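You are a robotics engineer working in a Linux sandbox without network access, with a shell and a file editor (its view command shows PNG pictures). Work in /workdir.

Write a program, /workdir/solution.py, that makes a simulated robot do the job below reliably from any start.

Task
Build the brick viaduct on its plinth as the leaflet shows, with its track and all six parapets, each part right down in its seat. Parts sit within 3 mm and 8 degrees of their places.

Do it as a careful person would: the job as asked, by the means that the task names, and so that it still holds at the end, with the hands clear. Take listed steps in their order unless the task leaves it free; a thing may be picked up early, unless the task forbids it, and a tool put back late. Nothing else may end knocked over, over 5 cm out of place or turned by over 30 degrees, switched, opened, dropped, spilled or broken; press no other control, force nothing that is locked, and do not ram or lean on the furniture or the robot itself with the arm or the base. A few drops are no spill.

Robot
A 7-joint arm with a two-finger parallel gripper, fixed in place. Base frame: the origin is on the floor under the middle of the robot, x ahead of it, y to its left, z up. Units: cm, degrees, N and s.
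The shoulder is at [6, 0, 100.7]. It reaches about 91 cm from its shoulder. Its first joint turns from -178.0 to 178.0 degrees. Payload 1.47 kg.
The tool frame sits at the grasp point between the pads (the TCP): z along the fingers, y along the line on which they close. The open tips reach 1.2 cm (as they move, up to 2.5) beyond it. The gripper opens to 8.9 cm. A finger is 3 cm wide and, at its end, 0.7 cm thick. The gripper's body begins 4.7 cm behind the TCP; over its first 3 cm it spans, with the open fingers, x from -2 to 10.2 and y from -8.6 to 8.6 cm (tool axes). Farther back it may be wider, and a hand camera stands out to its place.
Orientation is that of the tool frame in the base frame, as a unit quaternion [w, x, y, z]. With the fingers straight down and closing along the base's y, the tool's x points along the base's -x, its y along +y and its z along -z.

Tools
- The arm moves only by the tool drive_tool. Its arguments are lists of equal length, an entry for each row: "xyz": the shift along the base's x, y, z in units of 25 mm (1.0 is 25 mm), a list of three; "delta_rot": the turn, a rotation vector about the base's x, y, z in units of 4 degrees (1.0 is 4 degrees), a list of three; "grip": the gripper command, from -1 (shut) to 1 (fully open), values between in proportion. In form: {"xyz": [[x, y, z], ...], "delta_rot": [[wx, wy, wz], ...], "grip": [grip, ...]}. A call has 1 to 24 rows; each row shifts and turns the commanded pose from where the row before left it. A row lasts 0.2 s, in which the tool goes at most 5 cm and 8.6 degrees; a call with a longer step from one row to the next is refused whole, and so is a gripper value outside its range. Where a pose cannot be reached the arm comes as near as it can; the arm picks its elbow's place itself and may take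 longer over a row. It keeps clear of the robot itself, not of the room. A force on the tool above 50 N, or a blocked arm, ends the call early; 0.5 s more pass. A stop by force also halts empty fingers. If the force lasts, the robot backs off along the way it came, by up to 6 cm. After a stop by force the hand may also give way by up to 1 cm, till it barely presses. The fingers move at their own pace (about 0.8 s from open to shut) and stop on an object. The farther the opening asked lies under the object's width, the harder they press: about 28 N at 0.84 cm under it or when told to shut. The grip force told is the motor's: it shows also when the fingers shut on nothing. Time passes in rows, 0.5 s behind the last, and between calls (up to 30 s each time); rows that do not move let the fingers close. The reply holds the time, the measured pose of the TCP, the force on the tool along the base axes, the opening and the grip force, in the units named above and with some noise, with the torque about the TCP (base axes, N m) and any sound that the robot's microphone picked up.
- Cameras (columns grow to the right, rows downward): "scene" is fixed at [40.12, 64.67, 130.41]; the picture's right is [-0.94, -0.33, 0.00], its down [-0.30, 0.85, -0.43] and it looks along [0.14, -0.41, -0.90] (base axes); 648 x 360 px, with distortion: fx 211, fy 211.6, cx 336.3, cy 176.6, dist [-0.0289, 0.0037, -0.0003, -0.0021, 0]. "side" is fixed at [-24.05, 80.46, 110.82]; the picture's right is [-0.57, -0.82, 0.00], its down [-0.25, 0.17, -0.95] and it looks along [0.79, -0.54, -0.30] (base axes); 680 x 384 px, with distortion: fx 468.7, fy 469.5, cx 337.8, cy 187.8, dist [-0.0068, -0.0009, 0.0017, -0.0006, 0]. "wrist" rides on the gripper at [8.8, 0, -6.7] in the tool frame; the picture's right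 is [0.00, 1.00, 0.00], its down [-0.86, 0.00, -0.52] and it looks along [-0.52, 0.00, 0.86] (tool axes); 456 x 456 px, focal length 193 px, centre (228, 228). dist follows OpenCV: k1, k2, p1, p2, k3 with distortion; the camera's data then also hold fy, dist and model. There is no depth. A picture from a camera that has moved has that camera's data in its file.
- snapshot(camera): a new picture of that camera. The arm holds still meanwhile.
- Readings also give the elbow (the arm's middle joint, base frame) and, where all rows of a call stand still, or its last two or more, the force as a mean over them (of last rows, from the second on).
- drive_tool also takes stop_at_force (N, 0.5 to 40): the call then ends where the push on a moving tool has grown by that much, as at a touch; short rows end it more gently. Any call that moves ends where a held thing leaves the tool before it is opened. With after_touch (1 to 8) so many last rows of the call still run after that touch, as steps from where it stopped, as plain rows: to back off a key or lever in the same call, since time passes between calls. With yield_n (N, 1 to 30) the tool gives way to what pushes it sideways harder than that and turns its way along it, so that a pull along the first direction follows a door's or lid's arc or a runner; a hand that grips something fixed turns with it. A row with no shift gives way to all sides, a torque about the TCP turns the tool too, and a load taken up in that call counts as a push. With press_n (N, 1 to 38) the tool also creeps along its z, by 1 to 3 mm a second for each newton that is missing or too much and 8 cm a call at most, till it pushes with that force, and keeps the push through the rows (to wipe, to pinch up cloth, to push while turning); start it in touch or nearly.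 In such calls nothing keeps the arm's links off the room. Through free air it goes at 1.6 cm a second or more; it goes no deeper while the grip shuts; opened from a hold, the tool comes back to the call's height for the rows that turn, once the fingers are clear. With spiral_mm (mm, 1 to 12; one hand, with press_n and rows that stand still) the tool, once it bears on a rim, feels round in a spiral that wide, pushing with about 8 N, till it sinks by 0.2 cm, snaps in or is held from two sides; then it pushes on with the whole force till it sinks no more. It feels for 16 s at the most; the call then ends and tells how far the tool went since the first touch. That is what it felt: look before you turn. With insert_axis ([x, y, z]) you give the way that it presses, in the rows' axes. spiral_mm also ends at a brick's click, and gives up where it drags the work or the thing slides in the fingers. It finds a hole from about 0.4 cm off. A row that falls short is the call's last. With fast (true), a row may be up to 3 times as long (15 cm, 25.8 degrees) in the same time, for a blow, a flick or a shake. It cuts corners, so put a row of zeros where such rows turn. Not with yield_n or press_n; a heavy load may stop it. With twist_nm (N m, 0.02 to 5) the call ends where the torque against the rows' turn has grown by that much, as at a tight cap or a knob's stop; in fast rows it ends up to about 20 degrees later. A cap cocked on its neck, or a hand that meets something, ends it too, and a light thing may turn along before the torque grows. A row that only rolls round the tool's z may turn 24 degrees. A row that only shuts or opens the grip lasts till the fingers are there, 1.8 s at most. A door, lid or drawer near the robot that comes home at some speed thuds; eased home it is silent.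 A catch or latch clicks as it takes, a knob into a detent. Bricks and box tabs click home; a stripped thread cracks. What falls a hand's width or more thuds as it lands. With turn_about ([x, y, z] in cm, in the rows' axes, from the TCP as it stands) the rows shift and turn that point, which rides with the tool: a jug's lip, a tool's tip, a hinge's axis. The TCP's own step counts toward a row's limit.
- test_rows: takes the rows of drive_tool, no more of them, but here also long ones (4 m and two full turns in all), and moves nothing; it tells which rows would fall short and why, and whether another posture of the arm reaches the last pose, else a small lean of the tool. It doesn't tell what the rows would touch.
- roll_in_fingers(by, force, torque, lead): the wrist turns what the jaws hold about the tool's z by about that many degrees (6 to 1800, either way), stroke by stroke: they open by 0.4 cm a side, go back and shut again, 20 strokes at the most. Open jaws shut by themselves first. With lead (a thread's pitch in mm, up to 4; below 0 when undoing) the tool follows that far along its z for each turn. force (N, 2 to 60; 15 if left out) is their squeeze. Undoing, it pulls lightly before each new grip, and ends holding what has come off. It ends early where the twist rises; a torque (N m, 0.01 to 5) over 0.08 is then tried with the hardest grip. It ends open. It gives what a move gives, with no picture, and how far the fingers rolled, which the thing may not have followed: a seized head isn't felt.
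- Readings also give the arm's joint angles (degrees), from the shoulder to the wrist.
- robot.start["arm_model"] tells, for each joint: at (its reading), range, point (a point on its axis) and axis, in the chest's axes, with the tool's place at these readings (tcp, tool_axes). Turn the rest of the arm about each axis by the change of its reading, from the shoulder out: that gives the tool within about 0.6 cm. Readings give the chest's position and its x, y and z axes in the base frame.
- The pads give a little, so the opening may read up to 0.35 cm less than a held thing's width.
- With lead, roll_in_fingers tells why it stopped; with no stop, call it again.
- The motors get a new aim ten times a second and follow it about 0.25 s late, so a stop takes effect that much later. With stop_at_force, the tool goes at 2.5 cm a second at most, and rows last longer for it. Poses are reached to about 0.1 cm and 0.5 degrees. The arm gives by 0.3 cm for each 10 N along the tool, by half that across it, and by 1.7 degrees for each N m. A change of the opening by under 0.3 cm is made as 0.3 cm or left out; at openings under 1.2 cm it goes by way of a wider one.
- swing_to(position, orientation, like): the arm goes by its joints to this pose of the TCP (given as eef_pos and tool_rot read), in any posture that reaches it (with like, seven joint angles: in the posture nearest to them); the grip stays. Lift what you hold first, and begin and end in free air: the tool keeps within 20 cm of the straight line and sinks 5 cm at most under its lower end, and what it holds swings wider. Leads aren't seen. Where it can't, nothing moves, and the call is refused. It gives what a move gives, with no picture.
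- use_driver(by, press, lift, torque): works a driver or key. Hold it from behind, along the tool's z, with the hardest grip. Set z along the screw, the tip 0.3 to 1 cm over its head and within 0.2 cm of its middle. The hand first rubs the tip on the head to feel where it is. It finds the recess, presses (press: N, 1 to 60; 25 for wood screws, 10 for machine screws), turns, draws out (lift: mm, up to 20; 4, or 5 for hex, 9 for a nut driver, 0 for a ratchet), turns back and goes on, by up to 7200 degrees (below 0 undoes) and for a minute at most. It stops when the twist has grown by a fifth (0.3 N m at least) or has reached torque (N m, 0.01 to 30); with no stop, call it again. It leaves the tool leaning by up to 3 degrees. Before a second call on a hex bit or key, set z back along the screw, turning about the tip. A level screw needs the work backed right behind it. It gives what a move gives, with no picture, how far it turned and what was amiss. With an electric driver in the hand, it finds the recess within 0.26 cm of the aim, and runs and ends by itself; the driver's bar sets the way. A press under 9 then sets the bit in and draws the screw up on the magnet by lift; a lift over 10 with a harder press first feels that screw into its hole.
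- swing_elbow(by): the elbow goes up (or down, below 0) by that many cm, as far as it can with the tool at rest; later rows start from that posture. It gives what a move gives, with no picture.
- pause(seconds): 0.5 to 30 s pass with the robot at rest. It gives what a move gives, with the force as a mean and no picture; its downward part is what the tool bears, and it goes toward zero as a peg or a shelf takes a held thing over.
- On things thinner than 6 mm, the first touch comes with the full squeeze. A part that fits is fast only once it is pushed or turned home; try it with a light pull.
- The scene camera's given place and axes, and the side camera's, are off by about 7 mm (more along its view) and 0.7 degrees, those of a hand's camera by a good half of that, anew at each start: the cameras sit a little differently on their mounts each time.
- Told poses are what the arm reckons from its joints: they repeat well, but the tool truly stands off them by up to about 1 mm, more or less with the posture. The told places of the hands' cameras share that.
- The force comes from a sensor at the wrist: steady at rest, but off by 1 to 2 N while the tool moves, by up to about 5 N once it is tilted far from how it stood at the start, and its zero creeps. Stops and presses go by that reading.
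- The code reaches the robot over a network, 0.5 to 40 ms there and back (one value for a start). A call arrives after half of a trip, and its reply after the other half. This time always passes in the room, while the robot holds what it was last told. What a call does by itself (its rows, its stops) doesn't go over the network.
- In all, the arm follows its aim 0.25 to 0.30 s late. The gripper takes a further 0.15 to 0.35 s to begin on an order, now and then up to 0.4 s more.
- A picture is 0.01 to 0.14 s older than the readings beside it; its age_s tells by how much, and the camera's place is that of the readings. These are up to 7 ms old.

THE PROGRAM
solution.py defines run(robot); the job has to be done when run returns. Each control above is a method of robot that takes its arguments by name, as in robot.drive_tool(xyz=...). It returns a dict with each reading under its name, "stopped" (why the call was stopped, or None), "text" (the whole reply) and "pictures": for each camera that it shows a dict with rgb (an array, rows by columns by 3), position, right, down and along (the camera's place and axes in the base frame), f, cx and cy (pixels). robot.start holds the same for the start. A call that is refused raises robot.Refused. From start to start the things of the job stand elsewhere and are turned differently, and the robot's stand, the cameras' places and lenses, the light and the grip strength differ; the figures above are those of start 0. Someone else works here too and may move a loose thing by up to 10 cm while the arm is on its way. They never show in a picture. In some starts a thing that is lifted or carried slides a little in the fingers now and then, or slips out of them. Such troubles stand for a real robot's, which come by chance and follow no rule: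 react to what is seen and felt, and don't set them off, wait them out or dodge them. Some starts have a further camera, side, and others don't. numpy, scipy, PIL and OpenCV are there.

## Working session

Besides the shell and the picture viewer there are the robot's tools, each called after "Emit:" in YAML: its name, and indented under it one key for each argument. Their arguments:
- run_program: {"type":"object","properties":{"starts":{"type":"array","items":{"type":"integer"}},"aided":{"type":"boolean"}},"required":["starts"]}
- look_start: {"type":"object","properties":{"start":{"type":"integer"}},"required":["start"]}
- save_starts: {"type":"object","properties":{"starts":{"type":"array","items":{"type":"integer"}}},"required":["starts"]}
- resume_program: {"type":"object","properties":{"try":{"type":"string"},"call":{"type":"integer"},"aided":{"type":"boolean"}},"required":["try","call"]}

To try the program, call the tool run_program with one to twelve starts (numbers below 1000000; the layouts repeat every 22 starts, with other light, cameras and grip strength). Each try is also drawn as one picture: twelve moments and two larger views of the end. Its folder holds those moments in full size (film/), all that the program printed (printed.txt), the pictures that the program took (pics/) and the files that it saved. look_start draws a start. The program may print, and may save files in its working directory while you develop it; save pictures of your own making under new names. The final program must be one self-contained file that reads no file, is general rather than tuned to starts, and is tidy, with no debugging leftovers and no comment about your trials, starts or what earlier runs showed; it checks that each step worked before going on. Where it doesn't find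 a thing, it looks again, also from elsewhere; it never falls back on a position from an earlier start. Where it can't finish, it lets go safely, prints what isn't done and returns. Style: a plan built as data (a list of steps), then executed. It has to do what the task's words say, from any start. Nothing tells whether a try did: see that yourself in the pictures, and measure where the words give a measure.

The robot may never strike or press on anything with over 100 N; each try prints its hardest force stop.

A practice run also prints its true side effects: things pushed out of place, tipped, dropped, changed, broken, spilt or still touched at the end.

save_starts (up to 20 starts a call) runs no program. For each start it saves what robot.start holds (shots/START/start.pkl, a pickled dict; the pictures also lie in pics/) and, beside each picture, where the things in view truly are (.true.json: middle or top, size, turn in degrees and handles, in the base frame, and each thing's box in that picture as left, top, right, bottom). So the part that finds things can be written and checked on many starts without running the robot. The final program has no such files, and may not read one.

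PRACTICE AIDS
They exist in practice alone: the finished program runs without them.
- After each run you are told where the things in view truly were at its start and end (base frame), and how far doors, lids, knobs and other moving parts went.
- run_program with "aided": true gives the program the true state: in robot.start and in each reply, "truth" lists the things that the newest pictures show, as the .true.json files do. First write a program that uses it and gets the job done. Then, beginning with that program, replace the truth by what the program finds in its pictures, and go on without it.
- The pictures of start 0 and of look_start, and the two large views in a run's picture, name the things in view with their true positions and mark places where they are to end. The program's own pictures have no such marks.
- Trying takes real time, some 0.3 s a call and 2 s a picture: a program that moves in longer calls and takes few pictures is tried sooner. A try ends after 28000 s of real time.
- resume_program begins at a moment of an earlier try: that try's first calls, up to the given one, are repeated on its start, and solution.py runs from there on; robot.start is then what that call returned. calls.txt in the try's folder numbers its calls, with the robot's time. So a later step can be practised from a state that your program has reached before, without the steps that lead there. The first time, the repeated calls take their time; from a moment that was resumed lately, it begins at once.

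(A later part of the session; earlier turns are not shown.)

```bash
cd /workdir && cat src/d_view.py
```

```text
# ------------------------------------------------------------------------------------ pictures

def read_map(image, pixels):
    pixels = pixels.astype(np.float32)
    return cv2.remap(image, pixels[..., 0], pixels[..., 1], cv2.INTER_CUBIC, borderMode=cv2.BORDER_REPLICATE)


class View:
    """A picture with its camera, and the maps that the searches read."""

    def __init__(self, picture, camera, tool=None, opening=OPEN):
        rgb = np.ascontiguousarray(picture["rgb"])
        self.camera, self.tool = camera, tool
        self.lens = np.array([(picture["f"], 0, picture["cx"] - 0.5),
                              (0, picture.get("fy", picture["f"]), picture["cy"] - 0.5), (0, 0, 1)])
        if picture.get("dist") is not None:
            rgb = cv2.undistort(rgb, self.lens, np.asarray(picture["dist"], float))
        self.height, self.width = rgb.shape[:2]
        smooth = cv2.GaussianBlur(rgb.astype(np.float32), (0, 0), 0.6)
        self.tone = np.sqrt(smooth + 8)
        logs = np.log(cv2.GaussianBlur(smooth, (0, 0), 0.5) + 2)
        self.chroma = (logs[..., 0] - logs[..., 1]) + 1j * (logs[..., 1] - logs[..., 2])
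        self.trust = np.clip((smooth[..., 1] - 12) / 30, 0, 1)
        slope = (cv2.Sobel(self.tone, -1, 1, 0) + 1j * cv2.Sobel(self.tone, -1, 0, 1)) / 8
        grain = (slope ** 2).sum(2) / ((np.abs(slope) ** 2).sum(2) + 0.3 ** 2)
        self.grain = cv2.GaussianBlur(grain.real, (0, 0), 0.8) + 1j * cv2.GaussianBlur(grain.imag, (0, 0), 0.8)
        self.free = np.zeros(rgb.shape[:2], np.uint8)
        self.free[4:-4, 4:-4] = 1
        if tool is not None:
            self._mask_hand(opening)

    def _mask_hand(self, opening):
        boxes = finger_boxes(opening)
        boxes[:, 0, 2] = np.maximum(boxes[:, 0, 2], -6)
        for corners in box_corners(boxes):
            self.fill(self.free, apply(self.tool, corners), 0)
        self.free[int(self.lens[1, 2] + 0.7 * self.lens[1, 1]):] = 0
        self.free = cv2.erode(self.free, np.ones((5, 5)))

    @property
    def eye(self):
        return self.camera[:3, 3]

    def projection(self):
        return self.lens @ invert(self.camera)[:3]

    def project(self, points):
        rays = apply(self.projection(), points)
        return rays[..., :2] / np.maximum(rays[..., 2:], 1e-3), rays[..., 2]

    def pixels_under(self, poses, points):
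        """Rows and columns of the points at each of the poses; what is out of view lands on the rim."""
        matrices = (self.projection() @ poses).astype(np.float32)
        rays = matrices[:, :, :3] @ points.T.astype(np.float32) + matrices[:, :, 3:]
        pixels = rays[:, :2] / np.maximum(rays[:, 2:], 1e-3) + 0.5
        return pixels[:, 1].clip(0, self.height - 1).astype(int), pixels[:, 0].clip(0, self.width - 1).astype(int)

    def at(self, image, points):
        return image[self.pixels_under(np.eye(4)[None], points)][0]

    def shows(self, points):
        return self.at(self.free, points) > 0

    def fill(self, image, corners, value):
        pixels, depth = self.project(corners)
        if depth.min() > 1:
            cv2.fillConvexPoly(image, cv2.convexHull(np.int32(pixels * 8 + 0.5)), int(value), cv2.LINE_8, 3)

    def flatten(self, image, plane, size):
        """The image as it lies on a plane, whose pose is scaled to take cells to places."""
        return cv2.warpPerspective(image, self.projection() @ plane[:, (0, 1, 3)], size,
                                   flags=cv2.INTER_LINEAR | cv2.WARP_INVERSE_MAP)

    def unhidden(self, body, points, others):
        """Which points, given in the body's frame, show in the picture."""
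        world = apply(body.pose, points)
        seen = self.shows(world)
        for other in [body] + self.in_front(body, others):
            back = invert(other.pose)
            seen[seen] = ~hidden(other.shape.boxes, apply(back, world[seen]), apply(back, self.eye))
        return seen

    def in_front(self, body, others):
        """The others that may hide some of the body."""
        middle, reach = body.middle, np.linalg.norm(body.shape.size) / 2
        line, near = self.eye - middle, []
        for other in others:
            offset = other.middle - middle
            off_line = offset - line * np.clip(offset @ line / (line @ line), 0, 1)
            if np.linalg.norm(off_line) < reach + np.linalg.norm(other.shape.size) / 2:
                near.append(other)
        return near

    def edges_of(self, body, others=(), outline=False):
        """The body's edge points that show, and the normal to each edge in the picture."""
        points, along, out = body.shape.edges.transpose(1, 0, 2)
        seen = self.unhidden(body, points + 0.02 * out, others)
        if outline:
            to_eye = unit(apply(invert(body.pose), self.eye) - points)
            seen &= np.abs((out * to_eye).sum(1)) < np.abs((np.cross(out, along) * to_eye).sum(1))
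        points, along = points[seen], along[seen]
        run = self.project(apply(body.pose, points + 0.01 * along))[0] - self.project(apply(body.pose, points))[0]
        return points, unit(run)[:, ::-1] * (-1, 1), np.linalg.norm(run, axis=1) * 100

    def find_edges(self, image, pixels, normals, radius):
        """How far along each normal the nearest clear step in the image lies, and how clear it is."""
        steps = np.arange(-radius - 1, radius + 1.01, 0.5)
        lines = pixels[:, None] + steps[:, None] * normals[:, None]
        sideways = normals[:, None, ::-1] * (-1.5, 1.5)
        profile = sum(read_map(image, lines + side * sideways) for side in (-1, 0, 1)) / 3
        profile = profile.reshape(*lines.shape[:2], -1)
        slope, steps = np.linalg.norm(profile[:, 2:] - profile[:, :-2], axis=2), steps[1:-1]
        before, here, after = slope[:, :-2], slope[:, 1:-1], slope[:, 2:]
        merit = ((here >= after) & (here > before)) * np.minimum(here, 0.8) * np.exp(-1.4 * (steps[1:-1] / radius) ** 2)
        pick = np.arange(len(pixels)), merit.argmax(1)
        before, here, after = before[pick], here[pick], after[pick]
        offset = steps[pick[1] + 1] + 0.25 * (before - after) / np.minimum(before - 2 * here + after, -1e-6)
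        found = merit[pick] > 0
        return np.where(found, offset, 0), found * np.clip((here - 0.1) / 0.4, 0, 1)


def fixed_view(picture):
    return View(picture, frame(np.column_stack([picture[axis] for axis in ("right", "down", "along")]),
                               picture["position"]))


def edge_equations(view, body, others, radius, image=None):
    """Weighted normal equations' rows for a small motion of the body, in the base frame."""
    points, normals, _ = view.edges_of(body, others, outline=image is not None)
    if not len(points):
        return np.zeros((0, 3)), np.zeros((0, 3)), np.zeros(0), np.zeros(0)
    world = apply(body.pose, points)
    pixels, depth = view.project(world)
    offset, clear = view.find_edges(view.tone if image is None else image, pixels, normals, radius)
    rows = view.projection()[:, :3]
    pull = (normals @ rows[:2] - (normals * pixels).sum(1)[:, None] * rows[2]) / depth[:, None]
    return world, pull, offset, clear


def twist(step):
    return shift(step[:3]) @ spin(np.degrees(step[3:]))


FREE = (1, 1, 1, 15, 15, 15)
LEVEL = (1, 1, 0.005, 0.05, 0.05, 15)


def fit_edges(body, views, others=(), slack=FREE, axes=np.eye(3), radii=(3, 2, 2, 1.5, 1.5)):
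    """Draws the body's edges onto those in the pictures.

    slack tells how far (cm and degrees, along and about the axes) it is expected to be off.
    Returns the body and the share of its visible edges that the pictures bear out.
    """
    basis = np.kron(np.eye(2), axes)
    prior = basis @ np.diag(1 / np.r_[slack[:3], np.radians(slack[3:])] ** 2) @ basis.T
    moved, support = np.zeros(6), 0.0
    for radius in radii:
        world, pull, offset, clear = map(np.concatenate, zip(*(edge_equations(v, body, others, radius) for v in views)))
        if len(world) < 8:
            return body, 0.0
        rows = np.hstack([pull, np.cross(world - body.middle, pull)])
        step = np.zeros(6)
        for _ in range(3):
            weight = clear / (1 + ((offset - rows @ step) * 3 / radius) ** 2)
            step = np.linalg.solve((rows.T * weight) @ rows + prior, rows.T @ (weight * offset) - prior @ moved)
        moved += step
        body = body.at(about(body.middle, twist(step)) @ body.pose)
        support = np.mean(np.minimum(2 * clear, 1) * np.exp(-((offset - rows @ step) / 0.9) ** 2))
    return body, support


def green_of(view):
    lean = view.chroma.imag - view.chroma.real
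    return np.clip((lean - 0.25) / 0.25, 0, 1) * (view.chroma.real < 0.14) * view.free


def spot_plinth(views, middle, span, heights, cell):
    """The best match of a green slab flanked by blue: its site frame and the match, 0 to 1."""
    size = int(2 * span / cell)
    across = np.arange(-int(22 / cell), int(22 / cell) + 1) * cell
    colours = [np.dstack([green_of(v), (v.chroma.real + v.chroma.imag < 0.03) * v.free, v.free])
               .astype(np.float32) for v in views]
    best = (-1, None)
    for height in heights:
        plane = shift(middle[0] - span, middle[1] - span, height) @ np.diag([cell, cell, 1, 1])
        total = sum(view.flatten(image, plane, (size, size)) for view, image in zip(views, colours))
        green, blue = (total[..., i] / np.maximum(total[..., 2], 1) for i in (0, 1))
        for yaw in np.radians(np.arange(0, 180, 3)):
            u = np.abs(across * np.cos(yaw) + across[:, None] * np.sin(yaw))
            v = np.abs(across[:, None] * np.cos(yaw) - across * np.sin(yaw))
            slab, flanks = (u < 17.8) & (v < 5), (u < 18) & (v > 6.5) & (v < 10)
            border = (u < 20.5) & (v < 8) & ~slab
            match = (cv2.filter2D(green, -1, slab / slab.sum() - border / border.sum(), borderType=0)
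                     + 0.5 * cv2.filter2D(blue, -1, flanks / flanks.sum(), borderType=0)) / 1.3
            _, score, _, (column, row) = cv2.minMaxLoc(match)
            if score > best[0]:
                best = (score, shift(apply(plane, np.array([column, row, -2.2]))) @ spin(Z, np.degrees(yaw)))
    score, site = best
    return (site if site[:2, 1] @ site[:2, 3] > 0 else site @ spin(Z, 180)), score


def calibrate(site, views, height=None):
    """Fits the plinth and the camera's seat on the hand together, and corrects the views."""
    if height is not None:
        site = shift(0, 0, height - site[2, 3]) @ site
    lawns = [cv2.GaussianBlur(3 * green_of(view).astype(np.float32), (0, 0), 1) for view in views]
    prior = np.diag(1 / np.array([3, 3, 3 if height is None else 1e-4, 1e-5, 1e-5, 0.1] + [0.5] * 3 + [0.01] * 3) ** 2)
    moved = np.zeros(12)
    for radius in (14, 10, 7, 5, 4, 3, 2, 2, 1.5, 1.5):
        parts = []
        for view, lawn in zip(views, lawns):
            rough = radius > 3
            world, pull, offset, clear = edge_equations(
                view, Body(LAWN if rough else PLINTH, site), (), radius, lawn if rough else None)
            turn = view.camera[:3, :3]
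            parts.append((np.hstack([pull, np.cross(world - site[:3, 3], pull),
                                     -pull @ turn, -np.cross(world - view.eye, pull) @ turn]), offset, clear))
        rows, offset, clear = map(np.concatenate, zip(*parts))
        step = np.zeros(12)
        for _ in range(4):
            weight = clear / (1 + ((offset - rows @ step) * 3 / radius) ** 2)
            step = np.linalg.solve((rows.T * weight) @ rows + prior, rows.T @ (weight * offset) - prior @ moved)
        moved += step
        site = about(site[:3, 3], twist(step[:6])) @ site
        for view in views:
            view.camera = view.camera @ twist(step[6:])
    support = np.mean(np.minimum(2 * clear, 1) * np.exp(-((offset - rows @ step) / 0.9) ** 2))
    return site, invert(views[0].tool) @ views[0].camera, support


def pose_of(reading):
    w, x, y, z = reading["tool_rot"]
    return frame(Rotation.from_quat([x, y, z, w]).as_matrix(), reading["eef_pos"])


def wrist_view(picture, reading, mount):
    """The picture's own axes give the tool's turn more finely than the reading does."""
    axes = np.column_stack([picture[axis] for axis in ("right", "down", "along")])
    tool = frame(Rotation.from_matrix(axes @ CAMERA_MOUNT[:3, :3].T).as_matrix(), reading["eef_pos"])
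    return View(picture, tool @ mount, tool, reading["width"])
```

```bash
cd /workdir && cat src/e_find.py
```

```text
# ------------------------------------------------------------------------------- finding parts

AREA = np.array([(-62.0, -24.0), (62.0, 20.0)])
HUES = np.array([0, 0.25 + 0.255j, 0.48 + 0.36j, 0.28 + 0.42j, 0, 0.38 + 0.56j, 0.03 + 1j])
LEVELS = (-BOARD_THICKNESS, 0.0, 0.7, 2.2)
FACES = [np.eye(4), spin(X, 90), spin(Y, 90)]


def palette_of(site, views):
    """The chroma of each material in this light, from that of the board, the lawn and the table."""
    def median(xs, ys, z):
        points = apply(site, np.array(list(itertools.product(xs, ys, [z])), float))
        seen = np.concatenate([view.at(view.chroma, points[view.shows(points)]) for view in views])
        return np.median(seen.real) + 1j * np.median(seen.imag)

    board = median(range(-17, 18, 2), (-11, -9, -7, 7, 9), 0)
    palette = board + HUES * abs(median(range(-17, 18, 2), (-4, 4), 2.2) - board)
    palette[TABLE] = median((-49, -47, -45, 45, 47, 49), range(-22, 12, 2), -BOARD_THICKNESS)
    return palette


def leaflet_at(site, x, y, yaw):
    return site @ shift(x, y, -BOARD_THICKNESS) @ spin(Z, yaw) @ spin(X, -30)


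def spot_leaflet(site, views, palette):
    """The leaflet's pose: its foot is the line behind the board with table before it and none on it."""
    poses = np.array([leaflet_at(site, *place) for place in itertools.product(
        np.arange(-5, 5.1, 1), np.arange(12.5, 21, 0.25), np.arange(-9, 9.1, 1))])
    foot, scores = np.outer(np.linspace(-20.5, 20.5, 42), X), 0
    for view in views:
        table = np.exp(-0.5 * (np.abs(view.chroma - palette[TABLE]) / 0.08) ** 2)
        before, on = (view.pixels_under(poses, foot + offset) for offset in ((0, -0.35, -0.2), (0, 0, 0.4)))
        scores += ((table[before] - table[on]) * view.free[before] * view.free[on]).sum(1)
    return poses[scores.argmax()]


def levelled(body, height):
    """The body set flat on its lowest face at that height."""
    axes = body.pose[:3, :3]
    up = np.abs(axes[2]).argmax()
    body = body.at(about(body.middle, aligning(axes[:, up] * np.sign(axes[2, up]), Z)) @ body.pose)
    return body.at(shift(0, 0, height - body.bottom) @ body.pose)


def length_of(body):
    """The part's longest side as it lies, as a vector."""
    axis = (body.shape.size * (1 - body.pose[2, :3] ** 2)).argmax()
    return body.pose[:3, axis] * body.shape.size[axis]


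def turned_over(body):
    """The poses that fill the same room as the body's but differ from it."""
    axes = (X, Y, Z) if body.kind == "abutment" else (X,)
    return [body.at(body.pose @ about(body.shape.middle, spin(axis, 180))) for axis in axes]


def plausible(body, colour, support):
    """A parapet's thin sides take on the colour of what is near them."""
    return support > 0.45 and colour > (-0.35 if body.kind == "parapet" else 0.2 if support < 0.65 else 0)


class Ground:
    """The height, in the site, of what loose parts can rest on: one map for under the arches, one for above."""
    CELL, HEADROOM = 0.05, 7.0

    def __init__(self, site, bodies):
        self.to_cells = np.diag([1 / self.CELL, 1 / self.CELL, 1, 1]) @ shift(*-AREA[0], 0) @ invert(site)
        self.size = np.int32((AREA[1] - AREA[0]) / self.CELL)
        maps = np.full((2, *self.size[::-1]), -BOARD_THICKNESS, np.float32)
        boxes = [apply(self.to_cells @ body.pose, corners) for body in [Body(BOARD_TILES, site)] + list(bodies)
                 for corners in box_corners(body.shape.boxes)]
        for corners in sorted(boxes, key=lambda box: box[:, 2].max()):
            for heights in maps[int(corners[:, 2].min() > self.HEADROOM):]:
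                cv2.fillConvexPoly(heights, cv2.convexHull(np.int32(corners[:, :2])), corners[:, 2].max())
        self.lowest, self.highest = (np.array([change(heights, np.ones((7, 7))) for heights in maps])
                                     for change in (cv2.erode, cv2.dilate))

    def allow_for(self, body):
        """Lets things rest on a loose part, too."""
        corners = apply(self.to_cells @ body.pose, box_corners(body.shape.hull))
        under = cv2.fillConvexPoly(np.zeros(self.size[::-1], np.uint8), cv2.convexHull(np.int32(corners[:, :2])), 1) > 0
        self.highest[:, under] = np.maximum(self.highest[:, under], corners[:, 2].max())

    def cells(self, x, y, z):
        return np.int32(z > self.HEADROOM), np.int32(y).clip(0, self.size[1] - 1), np.int32(x).clip(0, self.size[0] - 1)

    def height_at(self, x, y):
        return round(float(self.lowest[self.cells(*((x, y) - AREA[0]) / self.CELL, np.inf)]), 2)

    def depth(self, shape, poses):
        """How far the shape is sunk at each of the poses; below zero it floats."""
        matrices = self.to_cells @ poses
        x, y, z = (matrices[:, :3, :3] @ shape.edges[::2, 0].T + matrices[:, :3, 3:]).transpose(1, 0, 2)
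        cells = self.cells(x, y, z)
        return (self.lowest[cells] - z).max(1).clip(0) - (z - self.highest[cells]).min(1).clip(0)

    def misfit(self, body):
        return abs(self.depth(body.shape, body.pose[None])[0])

    def rested(self, body, eye):
        """The body moved along the line of sight from the eye till it rests on the ground."""
        ray = eye - body.middle
        return body.at(shift(ray / ray[2] * self.depth(body.shape, body.pose[None])[0]) @ body.pose)


class Evidence:
    """Tells for each pixel how much better a part's material fits it than what is known to be there."""

    def __init__(self, world, views, known, grounded=True):
        self.site, self.palette, self.leaflet = world.site, world.palette, world.leaflet
        self.views, self.known, self.tops, self.best_views = views, list(known), {}, {}
        self.gains = {view: self._gain_of(view) for view in views}
        self.ground = Ground(self.site, known) if grounded else None
        self.slots = [part("parapet", self.site @ shift(x, y, 0.3)) for x in (25.6, 37.4) for y in (-9, -13, -17)]

    def _paint(self, view):
        """The material that each pixel should show, and the height of the top of the box that it belongs to."""
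        paint, tops = np.full(view.free.shape, 255, np.uint8), np.zeros_like(view.free)
        for x, y in itertools.product(range(-64, 64, 8), range(-24, 24, 8)):
            view.fill(paint, apply(self.site, CORNERS * (8, 8, 0) + (x, y, -BOARD_THICKNESS)), TABLE)
        for x, z in itertools.product(range(-24, 24, 8), range(0, 32, 4)):
            view.fill(paint, apply(self.leaflet.pose, CORNERS * (8, 0, 4) + (x, 0, z)), 255)
        boxes = [(apply(body.pose, corners), material) for body in [Body(BOARD_TILES, self.site)] + self.known
                 for corners, material in zip(box_corners(body.shape.boxes), body.shape.materials)]
        for corners, material in sorted(boxes, key=lambda box: box[0][:, 2].max()):
            view.fill(paint, corners, material)
            view.fill(tops, corners, max(corners[:, 2].max() - self.site[2, 3], 0))
        return paint, tops

    def _gain_of(self, view):
        redder = np.maximum(view.chroma.real - self.palette[BRICK].real - 0.03, 0)
        chroma = (view.chroma - redder * (1 + 0.16j)).astype(np.complex64)
        noise = 1.5 / view.tone[..., 1] ** 2

        def likeness(colour, spread):
            return np.exp(-0.5 * (np.abs(chroma - colour) / (spread + noise)) ** 2)

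        paint, self.tops[view] = self._paint(view)
        colours = self.palette.astype(np.complex64)
        first, second = (colours[np.minimum(change(paint, np.ones((3, 3))), GRASS)] for change in (cv2.erode, cv2.dilate))
        blend = np.clip(((chroma - first) * np.conj(second - first)).real / (np.abs(second - first) ** 2 + 1e-6), 0, 1)
        behind = np.where(paint <= GRASS, 0.25 + likeness(first + blend * (second - first), 0.03),
                          0.5 + 0.7 * likeness(colours[GRAVEL], 0.05))
        gain = np.zeros((STONE + 1, *paint.shape), np.float32)
        for material in (GRAVEL, BRICK, STONE):
            fit = 0.1 + likeness(colours[material], 0.07 if material == BRICK else 0.05)
            gain[material] = (fit - behind) / (fit + behind) * view.trust * view.free
        gain[BOARD] = view.free
        return gain

    def explain(self, body):
        """Takes the pixels of a body that has been found out of the evidence."""
        self.known.append(body)
        self.ground.allow_for(body)
        for view, gain in self.gains.items():
            covered = np.zeros_like(view.free)
            for corners in box_corners(body.shape.boxes):
                view.fill(covered, apply(body.pose, corners), 1)
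            gain[:, cv2.dilate(covered, np.ones((3, 3))) > 0] = 0

    def views_on(self, body):
        """The few views that show most of the place where the body is."""
        cell = tuple(np.round(body.middle[:2] / 6))
        if cell not in self.best_views:
            points = np.r_[6 * np.array(cell), self.site[2, 3]] + np.vstack([CORNERS * 8, CORNERS * 4 + 2]) - (4, 4, 0)
            skin = body.shape.skin[0] + 0.01 * body.shape.skin[1]
            self.best_views[cell] = sorted(self.views, key=lambda view: -(
                view.shows(points) / np.linalg.norm(points - view.eye, axis=1) ** 2
            ).sum() * (0.1 + view.unhidden(body, skin[::4], self.known).mean()))[:6]
        return self.best_views[cell]

    def weigh(self, body, poses):
        """For poses near the body's: the colour evidence, the area seen and the edge evidence."""
        points, normals, materials, area = body.shape.skin
        colour, seen, lines = np.zeros((3, len(poses)))
        for view in self.views_on(body):
            gain = self.gains[view]
            to_eye = np.einsum("nji,nj->ni", poses[:, :3, :3], view.eye - poses[:, :3, 3]) - body.shape.middle
            front = view.unhidden(body, points + 0.01 * normals, self.known)
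            facing = area * np.maximum(unit(to_eye) @ normals[front].T, 0)
            rows, columns = view.pixels_under(poses, points[front])
            colour += (gain[materials[front], rows, columns] * facing).sum(1)
            seen += (gain[BOARD, rows, columns] * facing).sum(1)
            edge, across, _ = view.edges_of(body, self.known)
            rows, columns = view.pixels_under(poses, edge)
            lines += ((view.grain[rows, columns] * gain[BOARD, rows, columns]) @ (across @ (1, -1j)) ** 2).real
        return colour, seen, lines * body.shape.step

    def score(self, body, poses=None):
        poses = body.pose[None] if poses is None else poses
        colour, seen, lines = self.weigh(body, poses)
        misfit = (np.abs(self.ground.depth(body.shape, poses)) - 0.15).clip(0, 2) if self.ground else 0
        return colour + 0.15 * lines - 0.4 * seen * misfit

    def seeds(self, kind, area, count, on_end, cell=0.4):
        """Rough poses, lying or on a narrow end, where the pictures agree on a thing of the part's colour and size."""
        shape = SHAPES[kind]
        size = tuple(np.int32((area[1] - area[0]) / cell))
        images = [np.dstack([gain[np.unique(shape.materials)].max(0), gain[BOARD], self.tops[view]])
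                  for view, gain in self.gains.items()]

        @functools.cache
        def layer(z):
            plane = self.site @ shift(*area[0], z) @ np.diag([cell, cell, 1, 1])
            flats = (view.flatten(image, plane, size) for view, image in zip(self.views, images))
            total = sum(flat[..., :2] * (flat[..., 2:] < max(z, 0) + 1.5) for flat in flats)
            return total[..., 0] / (total[..., 1] + 1)

        heights, across, found = np.arange(-0.9, 30, 0.6), np.arange(-18, 19) * cell, []
        for face, level in itertools.product(FACES, {*LEVELS, *(self.ground.height_at(x, 1.6) for x in (-9, 0, 9))}):
            length, width, height = np.abs(face[:3, :3]) @ shape.size
            if on_end != (height > 4 * min(length, width) and kind != "pier"):
                continue
            slab = np.mean([layer(z) for z in heights[(heights > level) & (heights < level + max(height, 0.7))]], 0)
            matches = np.array([cv2.filter2D(slab, -1, np.float32(
                (np.abs(across * np.cos(yaw) + across[:, None] * np.sin(yaw)) < length / 2)
                & (np.abs(across[:, None] * np.cos(yaw) - across * np.sin(yaw)) < width / 2)))
                for yaw in np.radians(range(0, 180, 10))]) * cell ** 2 / (length * width)
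            best = matches.max(0)
            for row, column in zip(*np.nonzero((best > 0.02) & (best == cv2.dilate(best, np.ones((7, 7)))))):
                place = np.r_[area[0] + cell * np.array([column, row]), level + height / 2]
                if level < 1 or (np.abs(place[:2]) < PLINTH.hull[1, :2]).all():
                    turn = spin(Z, 10 * matches[:, row, column].argmax()) @ face
                    found.append((best[row, column], part(kind, self.site @ shift(place) @ turn @ shift(-shape.middle))))
        found = [body for _, body in sorted(found, key=lambda item: -item[0])[:12 * count]]
        chosen = []
        for body in sorted(found, key=lambda body: -self.score(body)[0]):
            if sum(np.linalg.norm(body.middle - other.middle) < 3 for other in chosen) < 2:
                chosen.append(body)
        return chosen[:2 * count]

    def search(self, body, pivot=None, reach=0.6, rounds=6):
        """Climbs to the best pose near a rough one; with a pivot, only across and about that axis."""
        lever = np.linalg.norm(body.shape.size * (1 - np.eye(3)), axis=1) / 2
        axis = np.arange(3) == pivot
        spread = np.diag(np.r_[np.ones(3), 1 / lever] * reach * (np.r_[~axis, axis] if axis.any() else 1)) ** 2
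        for _ in range(rounds):
            steps = RANDOM.multivariate_normal(np.zeros(6), spread, 60 if axis.any() else 150)
            motions = np.tile(np.eye(4), (len(steps), 1, 1))
            motions[:, :3, :3], motions[:, :3, 3] = Rotation.from_rotvec(steps[:, 3:]).as_matrix(), steps[:, :3]
            scores = self.score(body, body.pose @ about(body.shape.middle, motions))
            best = steps[np.argsort(-scores)[:len(steps) // 10]]
            body = body.at(body.pose @ about(body.shape.middle, twist(best.mean(0))))
            spread = 0.25 * spread + 0.75 * best.T @ best / len(best)
        return body

    def pattern(self, body):
        """For a track, from -1 to 1: how well the side that lies up, patterned or plain, fits its pose."""
        if body.kind != "track" or abs(body.pose[2, 2]) < 0.8:
            return 0.0
        up = np.sign(body.pose[2, 2])
        points = np.array(list(itertools.product(np.linspace(-6, 6, 20), np.linspace(-0.6, 0.6, 5), [0.4 + 0.45 * up])))
        grain = np.concatenate([view.at(view.grain, apply(body.pose, points[view.unhidden(body, points, self.known)]))
                                for view in self.views_on(body)])
        return up * np.clip((np.abs(grain) - 0.25).sum() / (0.1 * len(grain) + 1), -1, 1)

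    def settle(self, body):
        """Fits the edges, either way up, and flat on whatever it may stand on if that fits as well."""
        views = self.views_on(body)
        ways = sorted([body] + turned_over(body), key=lambda way: -self.score(way)[0] * (1 + 0.05 * way.pose[2, 2]))[:2]
        ways += [self.search(way, rounds=10) for way in ways]
        fits = [fit_edges(way, views, self.known, radii=(2, 1.5, 1.5)) for way in ways]
        eye = np.mean([view.eye for view in views], 0)
        fits += [fit_edges(self.ground.rested(way, eye), views, self.known, (1, 1, 0.01, 1, 1, 15), radii=(2, 1.5))
                 for way, _ in fits if 0.15 < self.ground.misfit(way) < 2]
        flats = []
        for (way, _), level in itertools.product(fits, LEVELS):
            flat = levelled(way, self.site[2, 3] + level)
            if (flat.distance(way) < 0.9 and self.ground.misfit(flat) < 0.06
                    and all(flat.distance(other) > 0.15 for other in flats)):
                flats.append(flat)
        for flat in flats:
            flat, support = fit_edges(flat, views, self.known, LEVEL, radii=(2, 1.5, 1.5))
            fits.append((flat, support + 0.1))
        for slot in self.slots:
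            if body.kind == "parapet" and abs(body.pose[2, 2]) > 0.9 and np.linalg.norm(slot.middle - body.middle) < 1:
                flat, support = fit_edges(slot, views, self.known, np.multiply(LEVEL, 0.1), radii=(2, 1.5))
                fits.append((flat, support + 0.2))

        def merit(way, support):
            colour, seen, _ = self.weigh(way, way.pose[None])
            return (support + 0.5 * colour[0] / (seen[0] + 1e-6) - 0.5 * max(self.ground.misfit(way) - 0.12, 0)
                    + 0.08 * way.pose[2, 2] + 0.15 * self.pattern(way))
        return max(fits, key=lambda fit: merit(*fit))[0]

    def quality(self, body):
        """How well the colours and the edges bear a body out, each from 0 to 1, and the area seen."""
        colour, seen, _ = self.weigh(body, body.pose[None])
        support = fit_edges(body, self.views_on(body), self.known, (0.01,) * 6, radii=(2,))[1]
        return colour[0] / (0.6 * seen[0] + 1e-6), support, seen[0]

    def belies(self, body):
        """Whether the place of a body is in plain view, and the body is not there."""
        colour, support, seen = self.quality(body)
        if DEBUG: DEBUG('seen', body, round(colour, 2), round(support, 2), round(seen / body.shape.face, 1))
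        return seen > 1.2 * body.shape.face and not plausible(body, colour, support)

    def other_readings(self, body):
        """The best two poses found from starts at which the part leans or, if it is stout, is turned."""
        axes = [axis for axis in body.pose[:3, :3].T if abs(axis[2]) < 0.8]
        starts = [way.at(about(way.middle, spin(axis, tilt)) @ way.pose)
                  for way in [body] + turned_over(body) * (body.kind == "abutment") for axis in axes for tilt in (-22, 22)]
        if np.linalg.norm(length_of(body)) < 6:
            starts += [body.at(about(body.middle, spin(Z, yaw)) @ body.pose) for yaw in range(30, 360, 30)]
        return sorted((self.search(start, reach=0.9, rounds=8) for start in starts), key=lambda way: -self.score(way)[0])[:2]

    def confirm(self, *rivals):
        """The best of these readings of one thing, if the pictures bear it out; it then counts as known."""
        readings = sorted(map(self.settle, rivals), key=lambda body: -self.score(body)[0])
        colour, support, _ = self.quality(readings[0])
        if support < 0.6 and colour > 0.05:
            readings += [self.settle(way) for reading in readings[:2] for way in self.other_readings(reading)]
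        body = max(readings, key=lambda body: self.score(body)[0] * (0.5 + self.quality(body)[1]))
        colour, support, seen = self.quality(body)
        if DEBUG: DEBUG(self, body)
        in_print = within(LEAFLET.boxes, apply(invert(self.leaflet.pose), body.middle[None])).any()
        if plausible(body, colour, support) and colour + support > 0.4 and seen > 0.8 * body.shape.face and not in_print:
            self.explain(body)
            return body
        return None

    def find(self, missing, area, likely):
        """Looks for the missing kinds, also at likely poses: big parts before parapets, the plainest first."""
        found, groups = [], [[kind for kind in missing if (kind == "parapet") == small] for small in (False, True)]
        for group, on_end in itertools.product(groups, (False, True)):
            wanted = None
            while group and len(group) != wanted:
                wanted = len(group)
                rough = [self.search(seed, np.abs(seed.pose[2, :3]).argmax()) for kind in sorted(set(group))
                         for seed in self.seeds(kind, area, group.count(kind) + 1, on_end)]
                rough += [] if on_end else self.slots + likely
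                while rough := [body for body in rough if body.kind in group
                                and all(clearance(body.hull(), other.hull()) > -0.4 for other in found)]:
                    scores, rough = zip(*sorted(((self.score(body)[0], body) for body in rough), key=lambda pair: -pair[0]))
                    if scores[0] < 0:
                        break
                    rivals = [rough[0]] + [body for score, body in zip(scores[1:], rough[1:]) if score > 0.4 * scores[0]
                                           and clearance(body.hull(), rough[0].hull()) < -0.4][:3]
                    rough = [body for body in rough if body not in rivals]
                    if body := self.confirm(*rivals):
                        found.append(body)
                        group.remove(body.kind)
        return found

DEBUG=None
```

```bash
cd /workdir && cat src/f_arm.py src/g_world.py
```

```text
# ------------------------------------------------------------------------------------- the arm

class Setback(Exception):
    """Something went otherwise than planned; it names the body, if any, that needs a fresh look."""

    def __init__(self, message, body=None):
        super().__init__(message)
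        self.body = body


class Arm:
    """The arm's kinematics, with the elbow up and in the arm's plane."""
    DRIVEN = [0, 1, 3, 4, 5, 6]

    def __init__(self, start):
        model, chest = start["arm_model"], frame(np.transpose(start["chest axes"]), start["chest position"])
        self.zero, self.limits = np.array(model["at"]), np.array(model["range"]) + (5, -5)
        self.limits[3] = 42, 158
        self.points, self.axes = apply(chest, np.array(model["point"])), np.array(model["axis"]) @ chest[:3, :3].T
        self.tool = chest @ frame(np.transpose(model["tool_axes"]), model["tcp"])

    def forward(self, angles):
        """The tool's pose, and each joint's place and axis."""
        pose, points, axes = np.eye(4), np.empty((7, 3)), np.empty((7, 3))
        for joint, (point, axis, angle) in enumerate(zip(self.points, self.axes, angles - self.zero)):
            points[joint], axes[joint] = apply(pose, point), pose[:3, :3] @ axis
            turn = spin(axis, angle)
            turn[:3, 3] = point - turn[:3, :3] @ point
            pose = pose @ turn
        return pose @ self.tool, points, axes

    def solve(self, pose, near=None):
        """Joint angles for the pose, or None."""
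        if near is None:
            x, y = (pose[:3, 3] - 25 * pose[:3, 2] - self.points[0])[:2]
            angles = np.array([np.degrees(np.arctan2(y, x)), 10, 0, 100, 0, 70, 0])
            tool, _, axes = self.forward(angles)
            angles[6] = turn_between(aligning(tool[:3, 2], pose[:3, 2]) @ tool, pose) @ pose[:3, 2] * (axes[6] @ tool[:3, 2])
        else:
            angles = np.array(near, float)
        for _ in range(25):
            tool, points, axes = self.forward(angles)
            error = np.r_[pose[:3, 3] - tool[:3, 3], 30 * cv2.Rodrigues(pose[:3, :3] @ tool[:3, :3].T)[0][:, 0]]
            if np.abs(error).max() < 0.03:
                angles[6] = (angles[6] + 180) % 360 - 180 if near is None else angles[6]
                return angles if ((angles > self.limits[:, 0]) & (angles < self.limits[:, 1])).all() else None
            moves = np.hstack([np.cross(axes, tool[:3, 3] - points), 30 * axes])[self.DRIVEN]
            step = np.degrees(moves @ np.linalg.solve(moves.T @ moves + np.eye(6), error))
            angles[self.DRIVEN] += step * min(1, 25 / np.abs(step).max())
            angles[3] = min(angles[3], self.limits[3, 1] + 1)
            if angles[3] < self.limits[3, 0] - 15:
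                break
        return None

    def strain(self, angles):
        """A cost for postures that are nearly stretched, folded or wound up."""
        return max(angles[3] - 145, 55 - angles[3], 20 - abs(angles[5]), abs(angles[6]) - 155, 0) / 15

    def forearm(self, angles):
        _, points, axes = self.forward(angles)
        along = points[4] - points[3]
        pose = frame(np.column_stack([np.cross(axes[3], unit(along)), axes[3], unit(along)]), points[3])
        return solids(np.array([[(-5.5, -7, 0), (5.5, 7, np.linalg.norm(along) + 5)]]), pose)

    def rise(self, pose, angles, height):
        """Poses and angles on a way straight up to that height, drawn in where the reach ends."""
        way = [(pose, angles)]
        while pose[2, 3] < height - 0.5:
            inward = unit((self.points[0] - pose[:3, 3]) * (1, 1, 0))
            for pull in (0, 0.7, 1.5, 3, -1.5):
                above = shift(pull * inward + min(3, height - pose[2, 3]) * Z) @ pose
                if (solved := self.solve(above, angles)) is not None:
                    break
            else:
                break
            pose, angles = above, solved
            way.append((pose, angles))
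        return way


def between(start, end, step=1.0):
    """Poses along the straight way from one pose to another, ends included."""
    move, turn = end[:3, 3] - start[:3, 3], turn_between(start, end)
    count = int(np.ceil(max(np.linalg.norm(move) / step, np.linalg.norm(turn) / 8, 1e-3)))
    return [shift(share * move) @ about(start[:3, 3], spin(turn, share)) @ start for share in np.linspace(0, 1, count + 1)]


class Hand:
    """Moves the hand, and keeps the commanded pose and what is held (as a body in the tool frame)."""

    def __init__(self, robot):
        self.robot, self.arm, self.reading = robot, Arm(robot.start), robot.start
        self.aim, self.order, self.held = self.pose, OPEN, None

    @property
    def pose(self):
        return pose_of(self.reading)

    @property
    def angles(self):
        return np.array(self.reading["joint angles"])

    @property
    def load(self):
        return self.held.at(self.pose @ self.held.pose)

    def solids(self, poses):
        rows = solids(hand_boxes(self.reading["width"]), poses)
        return rows if self.held is None else np.concatenate([rows, solids(self.held.shape.boxes, poses @ self.held.pose)])

    def _note(self, reading):
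        self.reading = reading
        let_slip = reading["width"] < self.order + 0.2 or "left the tool" in (reading["stopped"] or "")
        if self.held is not None and let_slip:
            lost, self.held = self.load, None
            raise Setback(f"the {lost.kind} has left the fingers", lost)

    def _rows(self, rows, **options):
        return self.robot.drive_tool(xyz=[list(move / 2.5) for move, _ in rows],
                                     delta_rot=[list(turn / 4) for _, turn in rows],
                                     grip=[2 * self.order / OPEN - 1] * len(rows), **options)

    def drive(self, *goals, step=4.0, touch=None):
        """Goes straight from pose to pose. With touch, it ends at that force, and tells whether it did."""
        way = [self.aim]
        for goal in goals:
            way += between(way[-1], goal, step)[1:]
        for first in range(0, len(way) - 1, 24):
            leg = way[first:first + 25]
            reading = self._rows([(b[:3, 3] - a[:3, 3], turn_between(a, b)) for a, b in itertools.pairwise(leg)],
                                 **({"stop_at_force": touch} if touch else {}))
            self.aim, reached = leg[-1], pose_of(reading)
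            if touch and reading["stopped"]:
                along = unit(leg[-1][:3, 3] - leg[0][:3, 3])
                self.aim = shift(along * (along @ (reached - self.aim)[:3, 3])) @ self.aim
            elif reading["stopped"] or np.linalg.norm((reached - self.aim)[:3, 3]) > 1:
                self.aim = reached
                self._note(reading)
                raise Setback("the hand fell short")
            self._note(reading)
            if reading["stopped"]:
                return True
        return False

    def nudge(self, *offset, **options):
        return self.drive(shift(*offset) @ self.aim, **options)

    def sink_to(self, level, beyond=0.4):
        """Sinks till it touches, gently near the level where that is due; tells how much higher it was."""
        for stop, step in ((level + 1.0, 0.3), (level - beyond, 0.12)):
            if self.aim[2, 3] > stop + 0.1 and self.nudge(0, 0, stop - self.aim[2, 3], step=step, touch=2.5):
                return self.pose[2, 3] - level
        return -np.inf

    def feel(self, obstacles, beyond=0.4):
        """Sinks onto the obstacles; tells how much higher they are than thought."""
        return self.sink_to(self.aim[2, 3] - free_fall(self.solids(self.aim), obstacles, 60), beyond)

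    def wipe(self, move, force):
        """Slides along while it presses down with that force, till the ground gives way; tells how far it came."""
        start, count = self.pose, int(np.ceil(np.linalg.norm(move) / 0.5))
        for done in range(0, count, 6):
            self.reading = self._rows([(move / count, np.zeros(3))] * min(count - done, 6),
                                      press_n=force, insert_axis=[0, 0, -1], stop_at_force=15)
            if self.reading["stopped"] or self.pose[2, 3] < start[2, 3] - 0.6:
                break
        self.reading = self._rows([(1.0 * Z, np.zeros(3)), (-2.0 * start[:3, 2], np.zeros(3))])
        self.aim = self.pose
        return (self.aim @ shift(0, 0, 2.0) - start)[:3, 3] * (1, 1, 0)

    def centre_on(self, goal):
        """Goes to a pose and takes out what the arm has missed it by."""
        self.drive(goal, step=2.0)
        miss = (goal - self.pose)[:3, 3]
        if np.linalg.norm(miss[:2]) > 0.13:
            self.nudge(miss)

    def grip(self, opening):
        opening, self.held = float(np.clip(opening, 0, OPEN)), None
        if opening != self.order:
            self.order = opening
            self.reading = self._rows([(np.zeros(3), np.zeros(3))])

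    def spread(self, opening, obstacles):
        """Sets the opening, after rising as far as the fingers need to have room for that."""
        swept = hand_boxes(*sorted((opening, self.reading["width"]), reverse=True))
        way = [pose for pose, _ in self.arm.rise(self.aim, self.angles, self.aim[2, 3] + 24)]
        tight = [index for index, pose in enumerate(way) if clearance(solids(swept, pose), obstacles, 0.7) < 0.6]
        if tight and opening != self.order:
            self.drive(*way[1:tight[-1] + 2], step=3.5)
        self.grip(opening)

    def _swing(self, arc):
        """Swings by the joints along an arc of poses and angles: at one go, else in halves, else by rows."""
        goal, angles = arc[-1]
        x, y, z, w = Rotation.from_matrix(goal[:3, :3]).as_quat()
        try:
            reading = self.robot.swing_to(position=list(goal[:3, 3]), orientation=[w, x, y, z], like=list(angles))
        except self.robot.Refused:
            if len(arc) > 3:
                self._swing(arc[:len(arc) // 2])
                self._swing(arc[len(arc) // 2:])
            else:
                self.drive(*(pose for pose, _ in arc), step=3.5)
            return
        self.aim = pose_of(reading) if reading["stopped"] else goal
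        self._note(reading)
        if reading["stopped"]:
            raise Setback("a swing was stopped")

    def _gap_along(self, way, obstacles):
        poses = [pose for (start, _), (end, _) in itertools.pairwise(way) for pose in between(start, end, 0.75)]
        return clearance(solids(hand_boxes(self.reading["width"]), poses), obstacles) if poses else np.inf

    def _pace(self, way, obstacles):
        """The length of a row on a way; the hand strays from long ones where the way bends or the wrist spins."""
        spins = any(np.abs(after - before).max() > 12 for (_, before), (_, after) in itertools.pairwise(way))
        return 0.8 if spins or self._gap_along(way, obstacles) < 1.5 else 3.5

    def travel(self, goal, obstacles):
        """Swings to a pose, rising first and sinking last no more than the obstacles need."""
        if (final := self.arm.solve(goal)) is None:
            raise Setback("a pose is out of reach")
        lowest = min(self.aim[2, 3], goal[2, 3])
        for height in lowest + np.arange(0, 37, 4):
            up, down = self.arm.rise(self.aim, self.angles, height), self.arm.rise(goal, final, height)[::-1]
            if self._gap_along(down, obstacles) < -0.05:
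                break
            start, end = up[-1][1], down[0][1]
            count = int(np.abs(end - start).max() / 4) + 3
            arc = [(self.arm.forward(angles)[0], angles) for angles in np.linspace(start, end, count)[:-1]] + down[:1]
            if clearance(self.solids(np.array([pose for pose, _ in arc])), obstacles) > (2.0 if count > 8 else 1.2):
                self.drive(*(pose for pose, _ in up[1:]), step=self._pace(up, obstacles))
                self._swing(arc[1:])
                self._descend([pose for pose, _ in down[1:]], self._pace(down, obstacles))
                return
        raise Setback("there is no free way")

    def _descend(self, way, step):
        """Comes down by these poses; with a load the last two gently, as it may have slid or dropped."""
        gentle = way[-2:] if self.held is not None else []
        self.drive(*way[:len(way) - len(gentle)], step=step)
        if self.drive(*gentle, step=0.5, touch=6):
            raise Setback(f"the {self.held.kind} has met something on its way down", self.load)

    def look(self, mount):
        return wrist_view(self.robot.snapshot(camera="wrist")["pictures"]["wrist"], self.reading, mount)

    def viewpoint(self, target, eye, obstacles):
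        """The handiest tool pose that has the camera near the eye and the target clear of the fingers."""
        inward = unit((self.arm.points[0] - eye) * (1, 1, 0))
        for offset in (0, 3 * inward, -4 * inward, 6 * inward + 2 * Z, 5 * Z, 10 * inward + 3 * Z, 15 * inward + 3 * Z):
            options = []
            for heading, tilt in itertools.product(range(0, 360, 20), (0, 12, 24, 36, 48)):
                turn = spin(Z, heading) @ spin(X, 180) @ spin(Y, tilt)
                pose = shift(eye + offset - apply(turn, CAMERA_MOUNT[:3, 3])) @ turn
                x, y, z = apply(invert(pose @ CAMERA_MOUNT), target)
                aside, below = np.degrees(np.arctan2((x, y), z))
                if abs(aside) < 22 and -30 < below < 2:
                    roll = np.linalg.norm(turn_between(self.aim, pose))
                    options.append((abs(aside) / 15 + abs(below + 12) / 15 + tilt / 40 + roll / 70, pose))
            for _, pose in sorted(options, key=lambda option: option[0]):
                if clearance(self.solids(pose), obstacles) > 2.2 and (angles := self.arm.solve(pose)) is not None:
                    if self.arm.strain(angles) < 0.8:
                        return pose
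        return None


# ---------------------------------------------------------------------------- what stands where

SURROUNDINGS = np.array([box for box, _ in block(BOARD_X, BOARD_Y, (-5, 0)) + block(90, (TABLE_FRONT, 70), (-9, -BOARD_THICKNESS))])
UNSEEN = np.array([box for box, _ in block((-62, -17), (-24, 18), (0, 13)) + block((17, 62), (-24, 18), (0, 9))
                   + block(18, 5.2, (0, 2.2)) + block(18, (-18, -13), (0, 1.5))])
VIADUCT_ROOM = np.array([box for box, _ in block(20, 7, (3, 40))])


class World:
    """The site, the loose parts and the seated ones, as the hand camera has seen them."""

    def __init__(self, hand, plan):
        self.hand, self.plan = hand, plan
        self.site, self.mount, self.palette, self.leaflet = None, CAMERA_MOUNT, None, None
        self.loose, self.fresh, self.seated = [], [], {}
        self.doubted, self.belied = set(), set()

    def fixed(self):
        return fixtures(self.site) + list(self.seated.values())

    def missing(self):
        kinds = [step.kind for step in self.plan]
        for body in self.loose + list(self.seated.values()) + [self.hand.held] * (self.hand.held is not None):
            kinds.remove(body.kind)
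        return kinds

    def open_steps(self):
        """The steps that are not done and have all that they rest on."""
        return [step for step in self.plan
                if step.name not in self.seated and all(name in self.seated for name in step.rests_on)]

    def top_steps(self, gone=()):
        """The steps that are done and that nothing rests on, but for parts that may be gone."""
        done = [step for step in self.plan if step.name in self.seated]
        bearing = [name for step in done if step.name not in gone for name in step.rests_on]
        return [step for step in done if step.name not in bearing]

    def is_at_viaduct(self, body):
        return clearance(body.hull(), solids(VIADUCT_ROOM, self.site)) < 0

    def is_aloft(self, body):
        return body.bottom > self.site[2, 3] + 6

    def obstacles(self, without=()):
        if self.leaflet is None:
            return np.concatenate([solids(SURROUNDINGS, self.site), solids(UNSEEN, self.site),
                                   solids(LEAFLET.boxes, leaflet_at(self.site, 0, 14, 0))])
        return np.concatenate([solids(SURROUNDINGS, self.site), self.leaflet.solids()]
                              + [body.solids() for body in self.fixed()]
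                              + [body.hull() for body in self.loose if body not in without])

    def berth(self):
        """The seated parts with a margin round and over them, for a hand that may stray or sink."""
        return np.concatenate([np.empty((0, 5, 3))] + [
            solids(body.shape.boxes + [(-0.1, -0.1, -0.1), (0.1, 0.1, 0.6)], body.pose) for body in self.seated.values()])

    def views_of(self, target, distance, bearings, slant=27):
        """Pictures of a place from these bearings in the site, each that many degrees from overhead."""
        views, obstacles = [], self.obstacles()
        self.hand.spread(OPEN, obstacles)
        for bearing in bearings:
            direction = self.site[:3, :3] @ apply(spin(Z, bearing) @ spin(Y, slant), Z)
            pose = self.hand.viewpoint(target, target + distance * direction, obstacles)
            if pose is not None:
                self.hand.travel(pose, obstacles)
                views.append(self.hand.look(self.mount))
        return views

    def views_at(self, x, y, distance, bearings):
        return self.views_of(apply(self.site, np.array([x, y, 1.0])), distance, bearings)

    def close_in(self, guess, turn):
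        """Pictures of the plinth, first from well above a guess that may be too low; none if it is not there."""
        views, self.site = [], shift(0, 0, 9) @ guess
        for heights in (np.arange(-18, 5), np.arange(0, 6)):
            views += self.views_at(0, 0, 34, np.add((-90, 180, 0), turn))
            if len(views) < 2:
                return []
            self.site, match = spot_plinth(views, self.site[:2, 3], 32, self.site[2, 3] + heights, 0.6)
            if match < 0.5:
                return []
        return views

    def locate(self, turn):
        """Finds the plinth: roughly from the room's cameras, then from the hand, all round if need be."""
        pictures = self.hand.robot.start["pictures"]
        guesses = [spot_plinth([fixed_view(pictures[name])], (40, 0), 75, range(65, 92, 3), 1.25)[0]
                   for name in ("scene", "side") if name in pictures]
        guesses += [spin(Z, bearing) @ shift(58, 0, guesses[0][2, 3]) @ spin(Z, -90) for bearing in (0, 45, -45)]
        for guess in guesses:
            if views := self.close_in(guess, turn):
                site, mount, support = calibrate(self.site, views)
                if support > 0.4 and np.linalg.norm((mount - CAMERA_MOUNT)[:3, 3]) < 2.2:
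                    self.site, self.mount = site, mount
                    return views
        raise Setback("the plinth is not to be seen")

    def feel_board(self):
        """Touches the board with the shut fingers, which tells its height better than pictures do."""
        self.hand.grip(0)
        above = self.site @ shift(3, -9.5, 5 + tip_reach(0)) @ spin(Z, -90) @ spin(X, 180)
        self.hand.travel(above if self.hand.arm.solve(above) is not None else above @ spin(Z, 90), self.obstacles())
        rise = self.hand.feel(solids(SURROUNDINGS, self.site), beyond=0.8)
        self.hand.nudge(0, 0, 3)
        if not abs(rise) < 0.7:
            raise Setback("the board is not where it seemed to be")
        return self.site[2, 3] + rise

    def tour(self, turn):
        """Pictures of all the ground on and round the board."""
        all_round = (-90, -20, 50, 130, 200)
        stops = [((36, -5), all_round), ((0, -8), (-90, 90)), ((0, 12), (0, 180)), ((-36, -5), all_round)]
        return [view for (x, y), bearings in stops for view in self.views_at(x, y, 29, np.add(bearings, turn))]

    def explore(self, turn):
        """Finds the board, sets the hand camera by it and finds the parts."""
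        views = self.locate(turn)
        height = self.feel_board()
        views += self.tour(turn)
        self.site, self.mount, _ = calibrate(self.site, views, height)
        self.palette = palette_of(self.site, views)
        self.leaflet = Body(LEAFLET, spot_leaflet(self.site, views, self.palette))
        self.review(views, AREA)

    def survey(self, turn):
        """Looks over the whole table anew."""
        self.review(self.tour(turn), AREA)

    def look_over(self, turn):
        """Looks at the viaduct from all sides."""
        views = []
        for x, bearings in ((-9, (-100, 180, 100)), (0, (90, -90)), (9, (-80, 0, 80))):
            views += self.views_of(apply(self.site, np.array([x, 0, 12.0])), 19, np.add(bearings, turn), slant=35)
        self.review(views, AREA)

    def check_seated(self, views):
        """Notes, from the top down, the seated parts that the pictures plainly do not bear out."""
        for kind in reversed(SHAPES):
            bodies = {step.name: self.seated[step.name] for step in self.top_steps(self.belied) if step.kind == kind}
            if bodies:
                evidence = Evidence(self, views, [body for body in self.fixed() + self.loose if body not in bodies.values()])
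                evidence.known += bodies.values()
                self.belied |= {name for name, body in bodies.items() if evidence.belies(body)}
        self.doubted |= self.belied

    def trace_belied(self, views, area):
        """Looks for the belied parts; one that turns up out of its seat counts as loose."""
        belied = {step.name: self.seated[step.name] for step in reversed(self.plan) if step.name in self.belied}
        evidence = Evidence(self, views, [body for body in self.fixed() if body not in belied.values()])
        for body in self.loose:
            evidence.explain(body)
        found = evidence.find([body.kind for body in belied.values()], area, list(belied.values()))
        for name, seated in list(belied.items()):
            if same := [body for body in found if body.kind == seated.kind and body.offset(seated) < 0.5]:
                found.remove(same[0])
                self.belied.remove(name)
        for name, seated in belied.items():
            if name in self.belied and (strays := [body for body in found if body.kind == seated.kind]):
                found.remove(strays[0])
                self.unseat(name)
                self.loose.append(strays[0])

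    def trust(self, name):
        """A part that stands at the right height bears out all that it rests on."""
        self.doubted.discard(name)
        self.belied.discard(name)
        for below in next(step.rests_on for step in self.plan if step.name == name):
            self.trust(below)

    def unseat(self, name):
        """Takes a part off the list of the seated ones; whatever rests on it counts as loose."""
        self.doubted.discard(name)
        self.belied.discard(name)
        for step in self.plan:
            if name in step.rests_on and step.name in self.seated:
                self.loose.append(self.unseat(step.name))
        return self.seated.pop(name, None)

    def review(self, views, area, suspect=None):
        """Checks the parts against the pictures and looks in the area for those that are gone."""
        evidence = Evidence(self, views, self.fixed())
        before, self.loose = sorted(self.loose, key=lambda body: -body.shape.size.prod()), []
        for body in before:
            if body is not suspect and not evidence.belies(body):
                evidence.explain(body)
                self.loose.append(body)
        self.loose += filter(None, [evidence.confirm(body) for body in before if body not in self.loose])
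        seats = [part(step.kind, self.site @ step.place) for step in self.open_steps()]
        self.loose += evidence.find(self.missing(), area, seats)
        self.check_seated(views)
        if self.belied:
            self.trace_belied(views, area)

    def inspect(self, body, turn=0):
        """Looks closely where a part should be; returns it as now seen, or None if it is not there."""
        x, y, _ = apply(invert(self.site), body.middle)
        fall = body.bottom - self.site[2, 3] - Ground(self.site, self.fixed()).height_at(x, y)
        target = body.middle - Z * fall * (body not in self.loose)
        views = self.views_of(target, 18 + body.shape.size.max() / 3, np.add((-170, -80, 10, 100), turn), slant=32)
        if views:
            self.review(views, np.clip([(x - 16, y - 16), (x + 16, y + 16)], *AREA), body)
        self.fresh = [other for other in self.loose if other.kind == body.kind and np.linalg.norm(other.middle - target) < 3]
        return min(self.fresh, key=lambda other: np.linalg.norm(other.middle - target), default=None)
```

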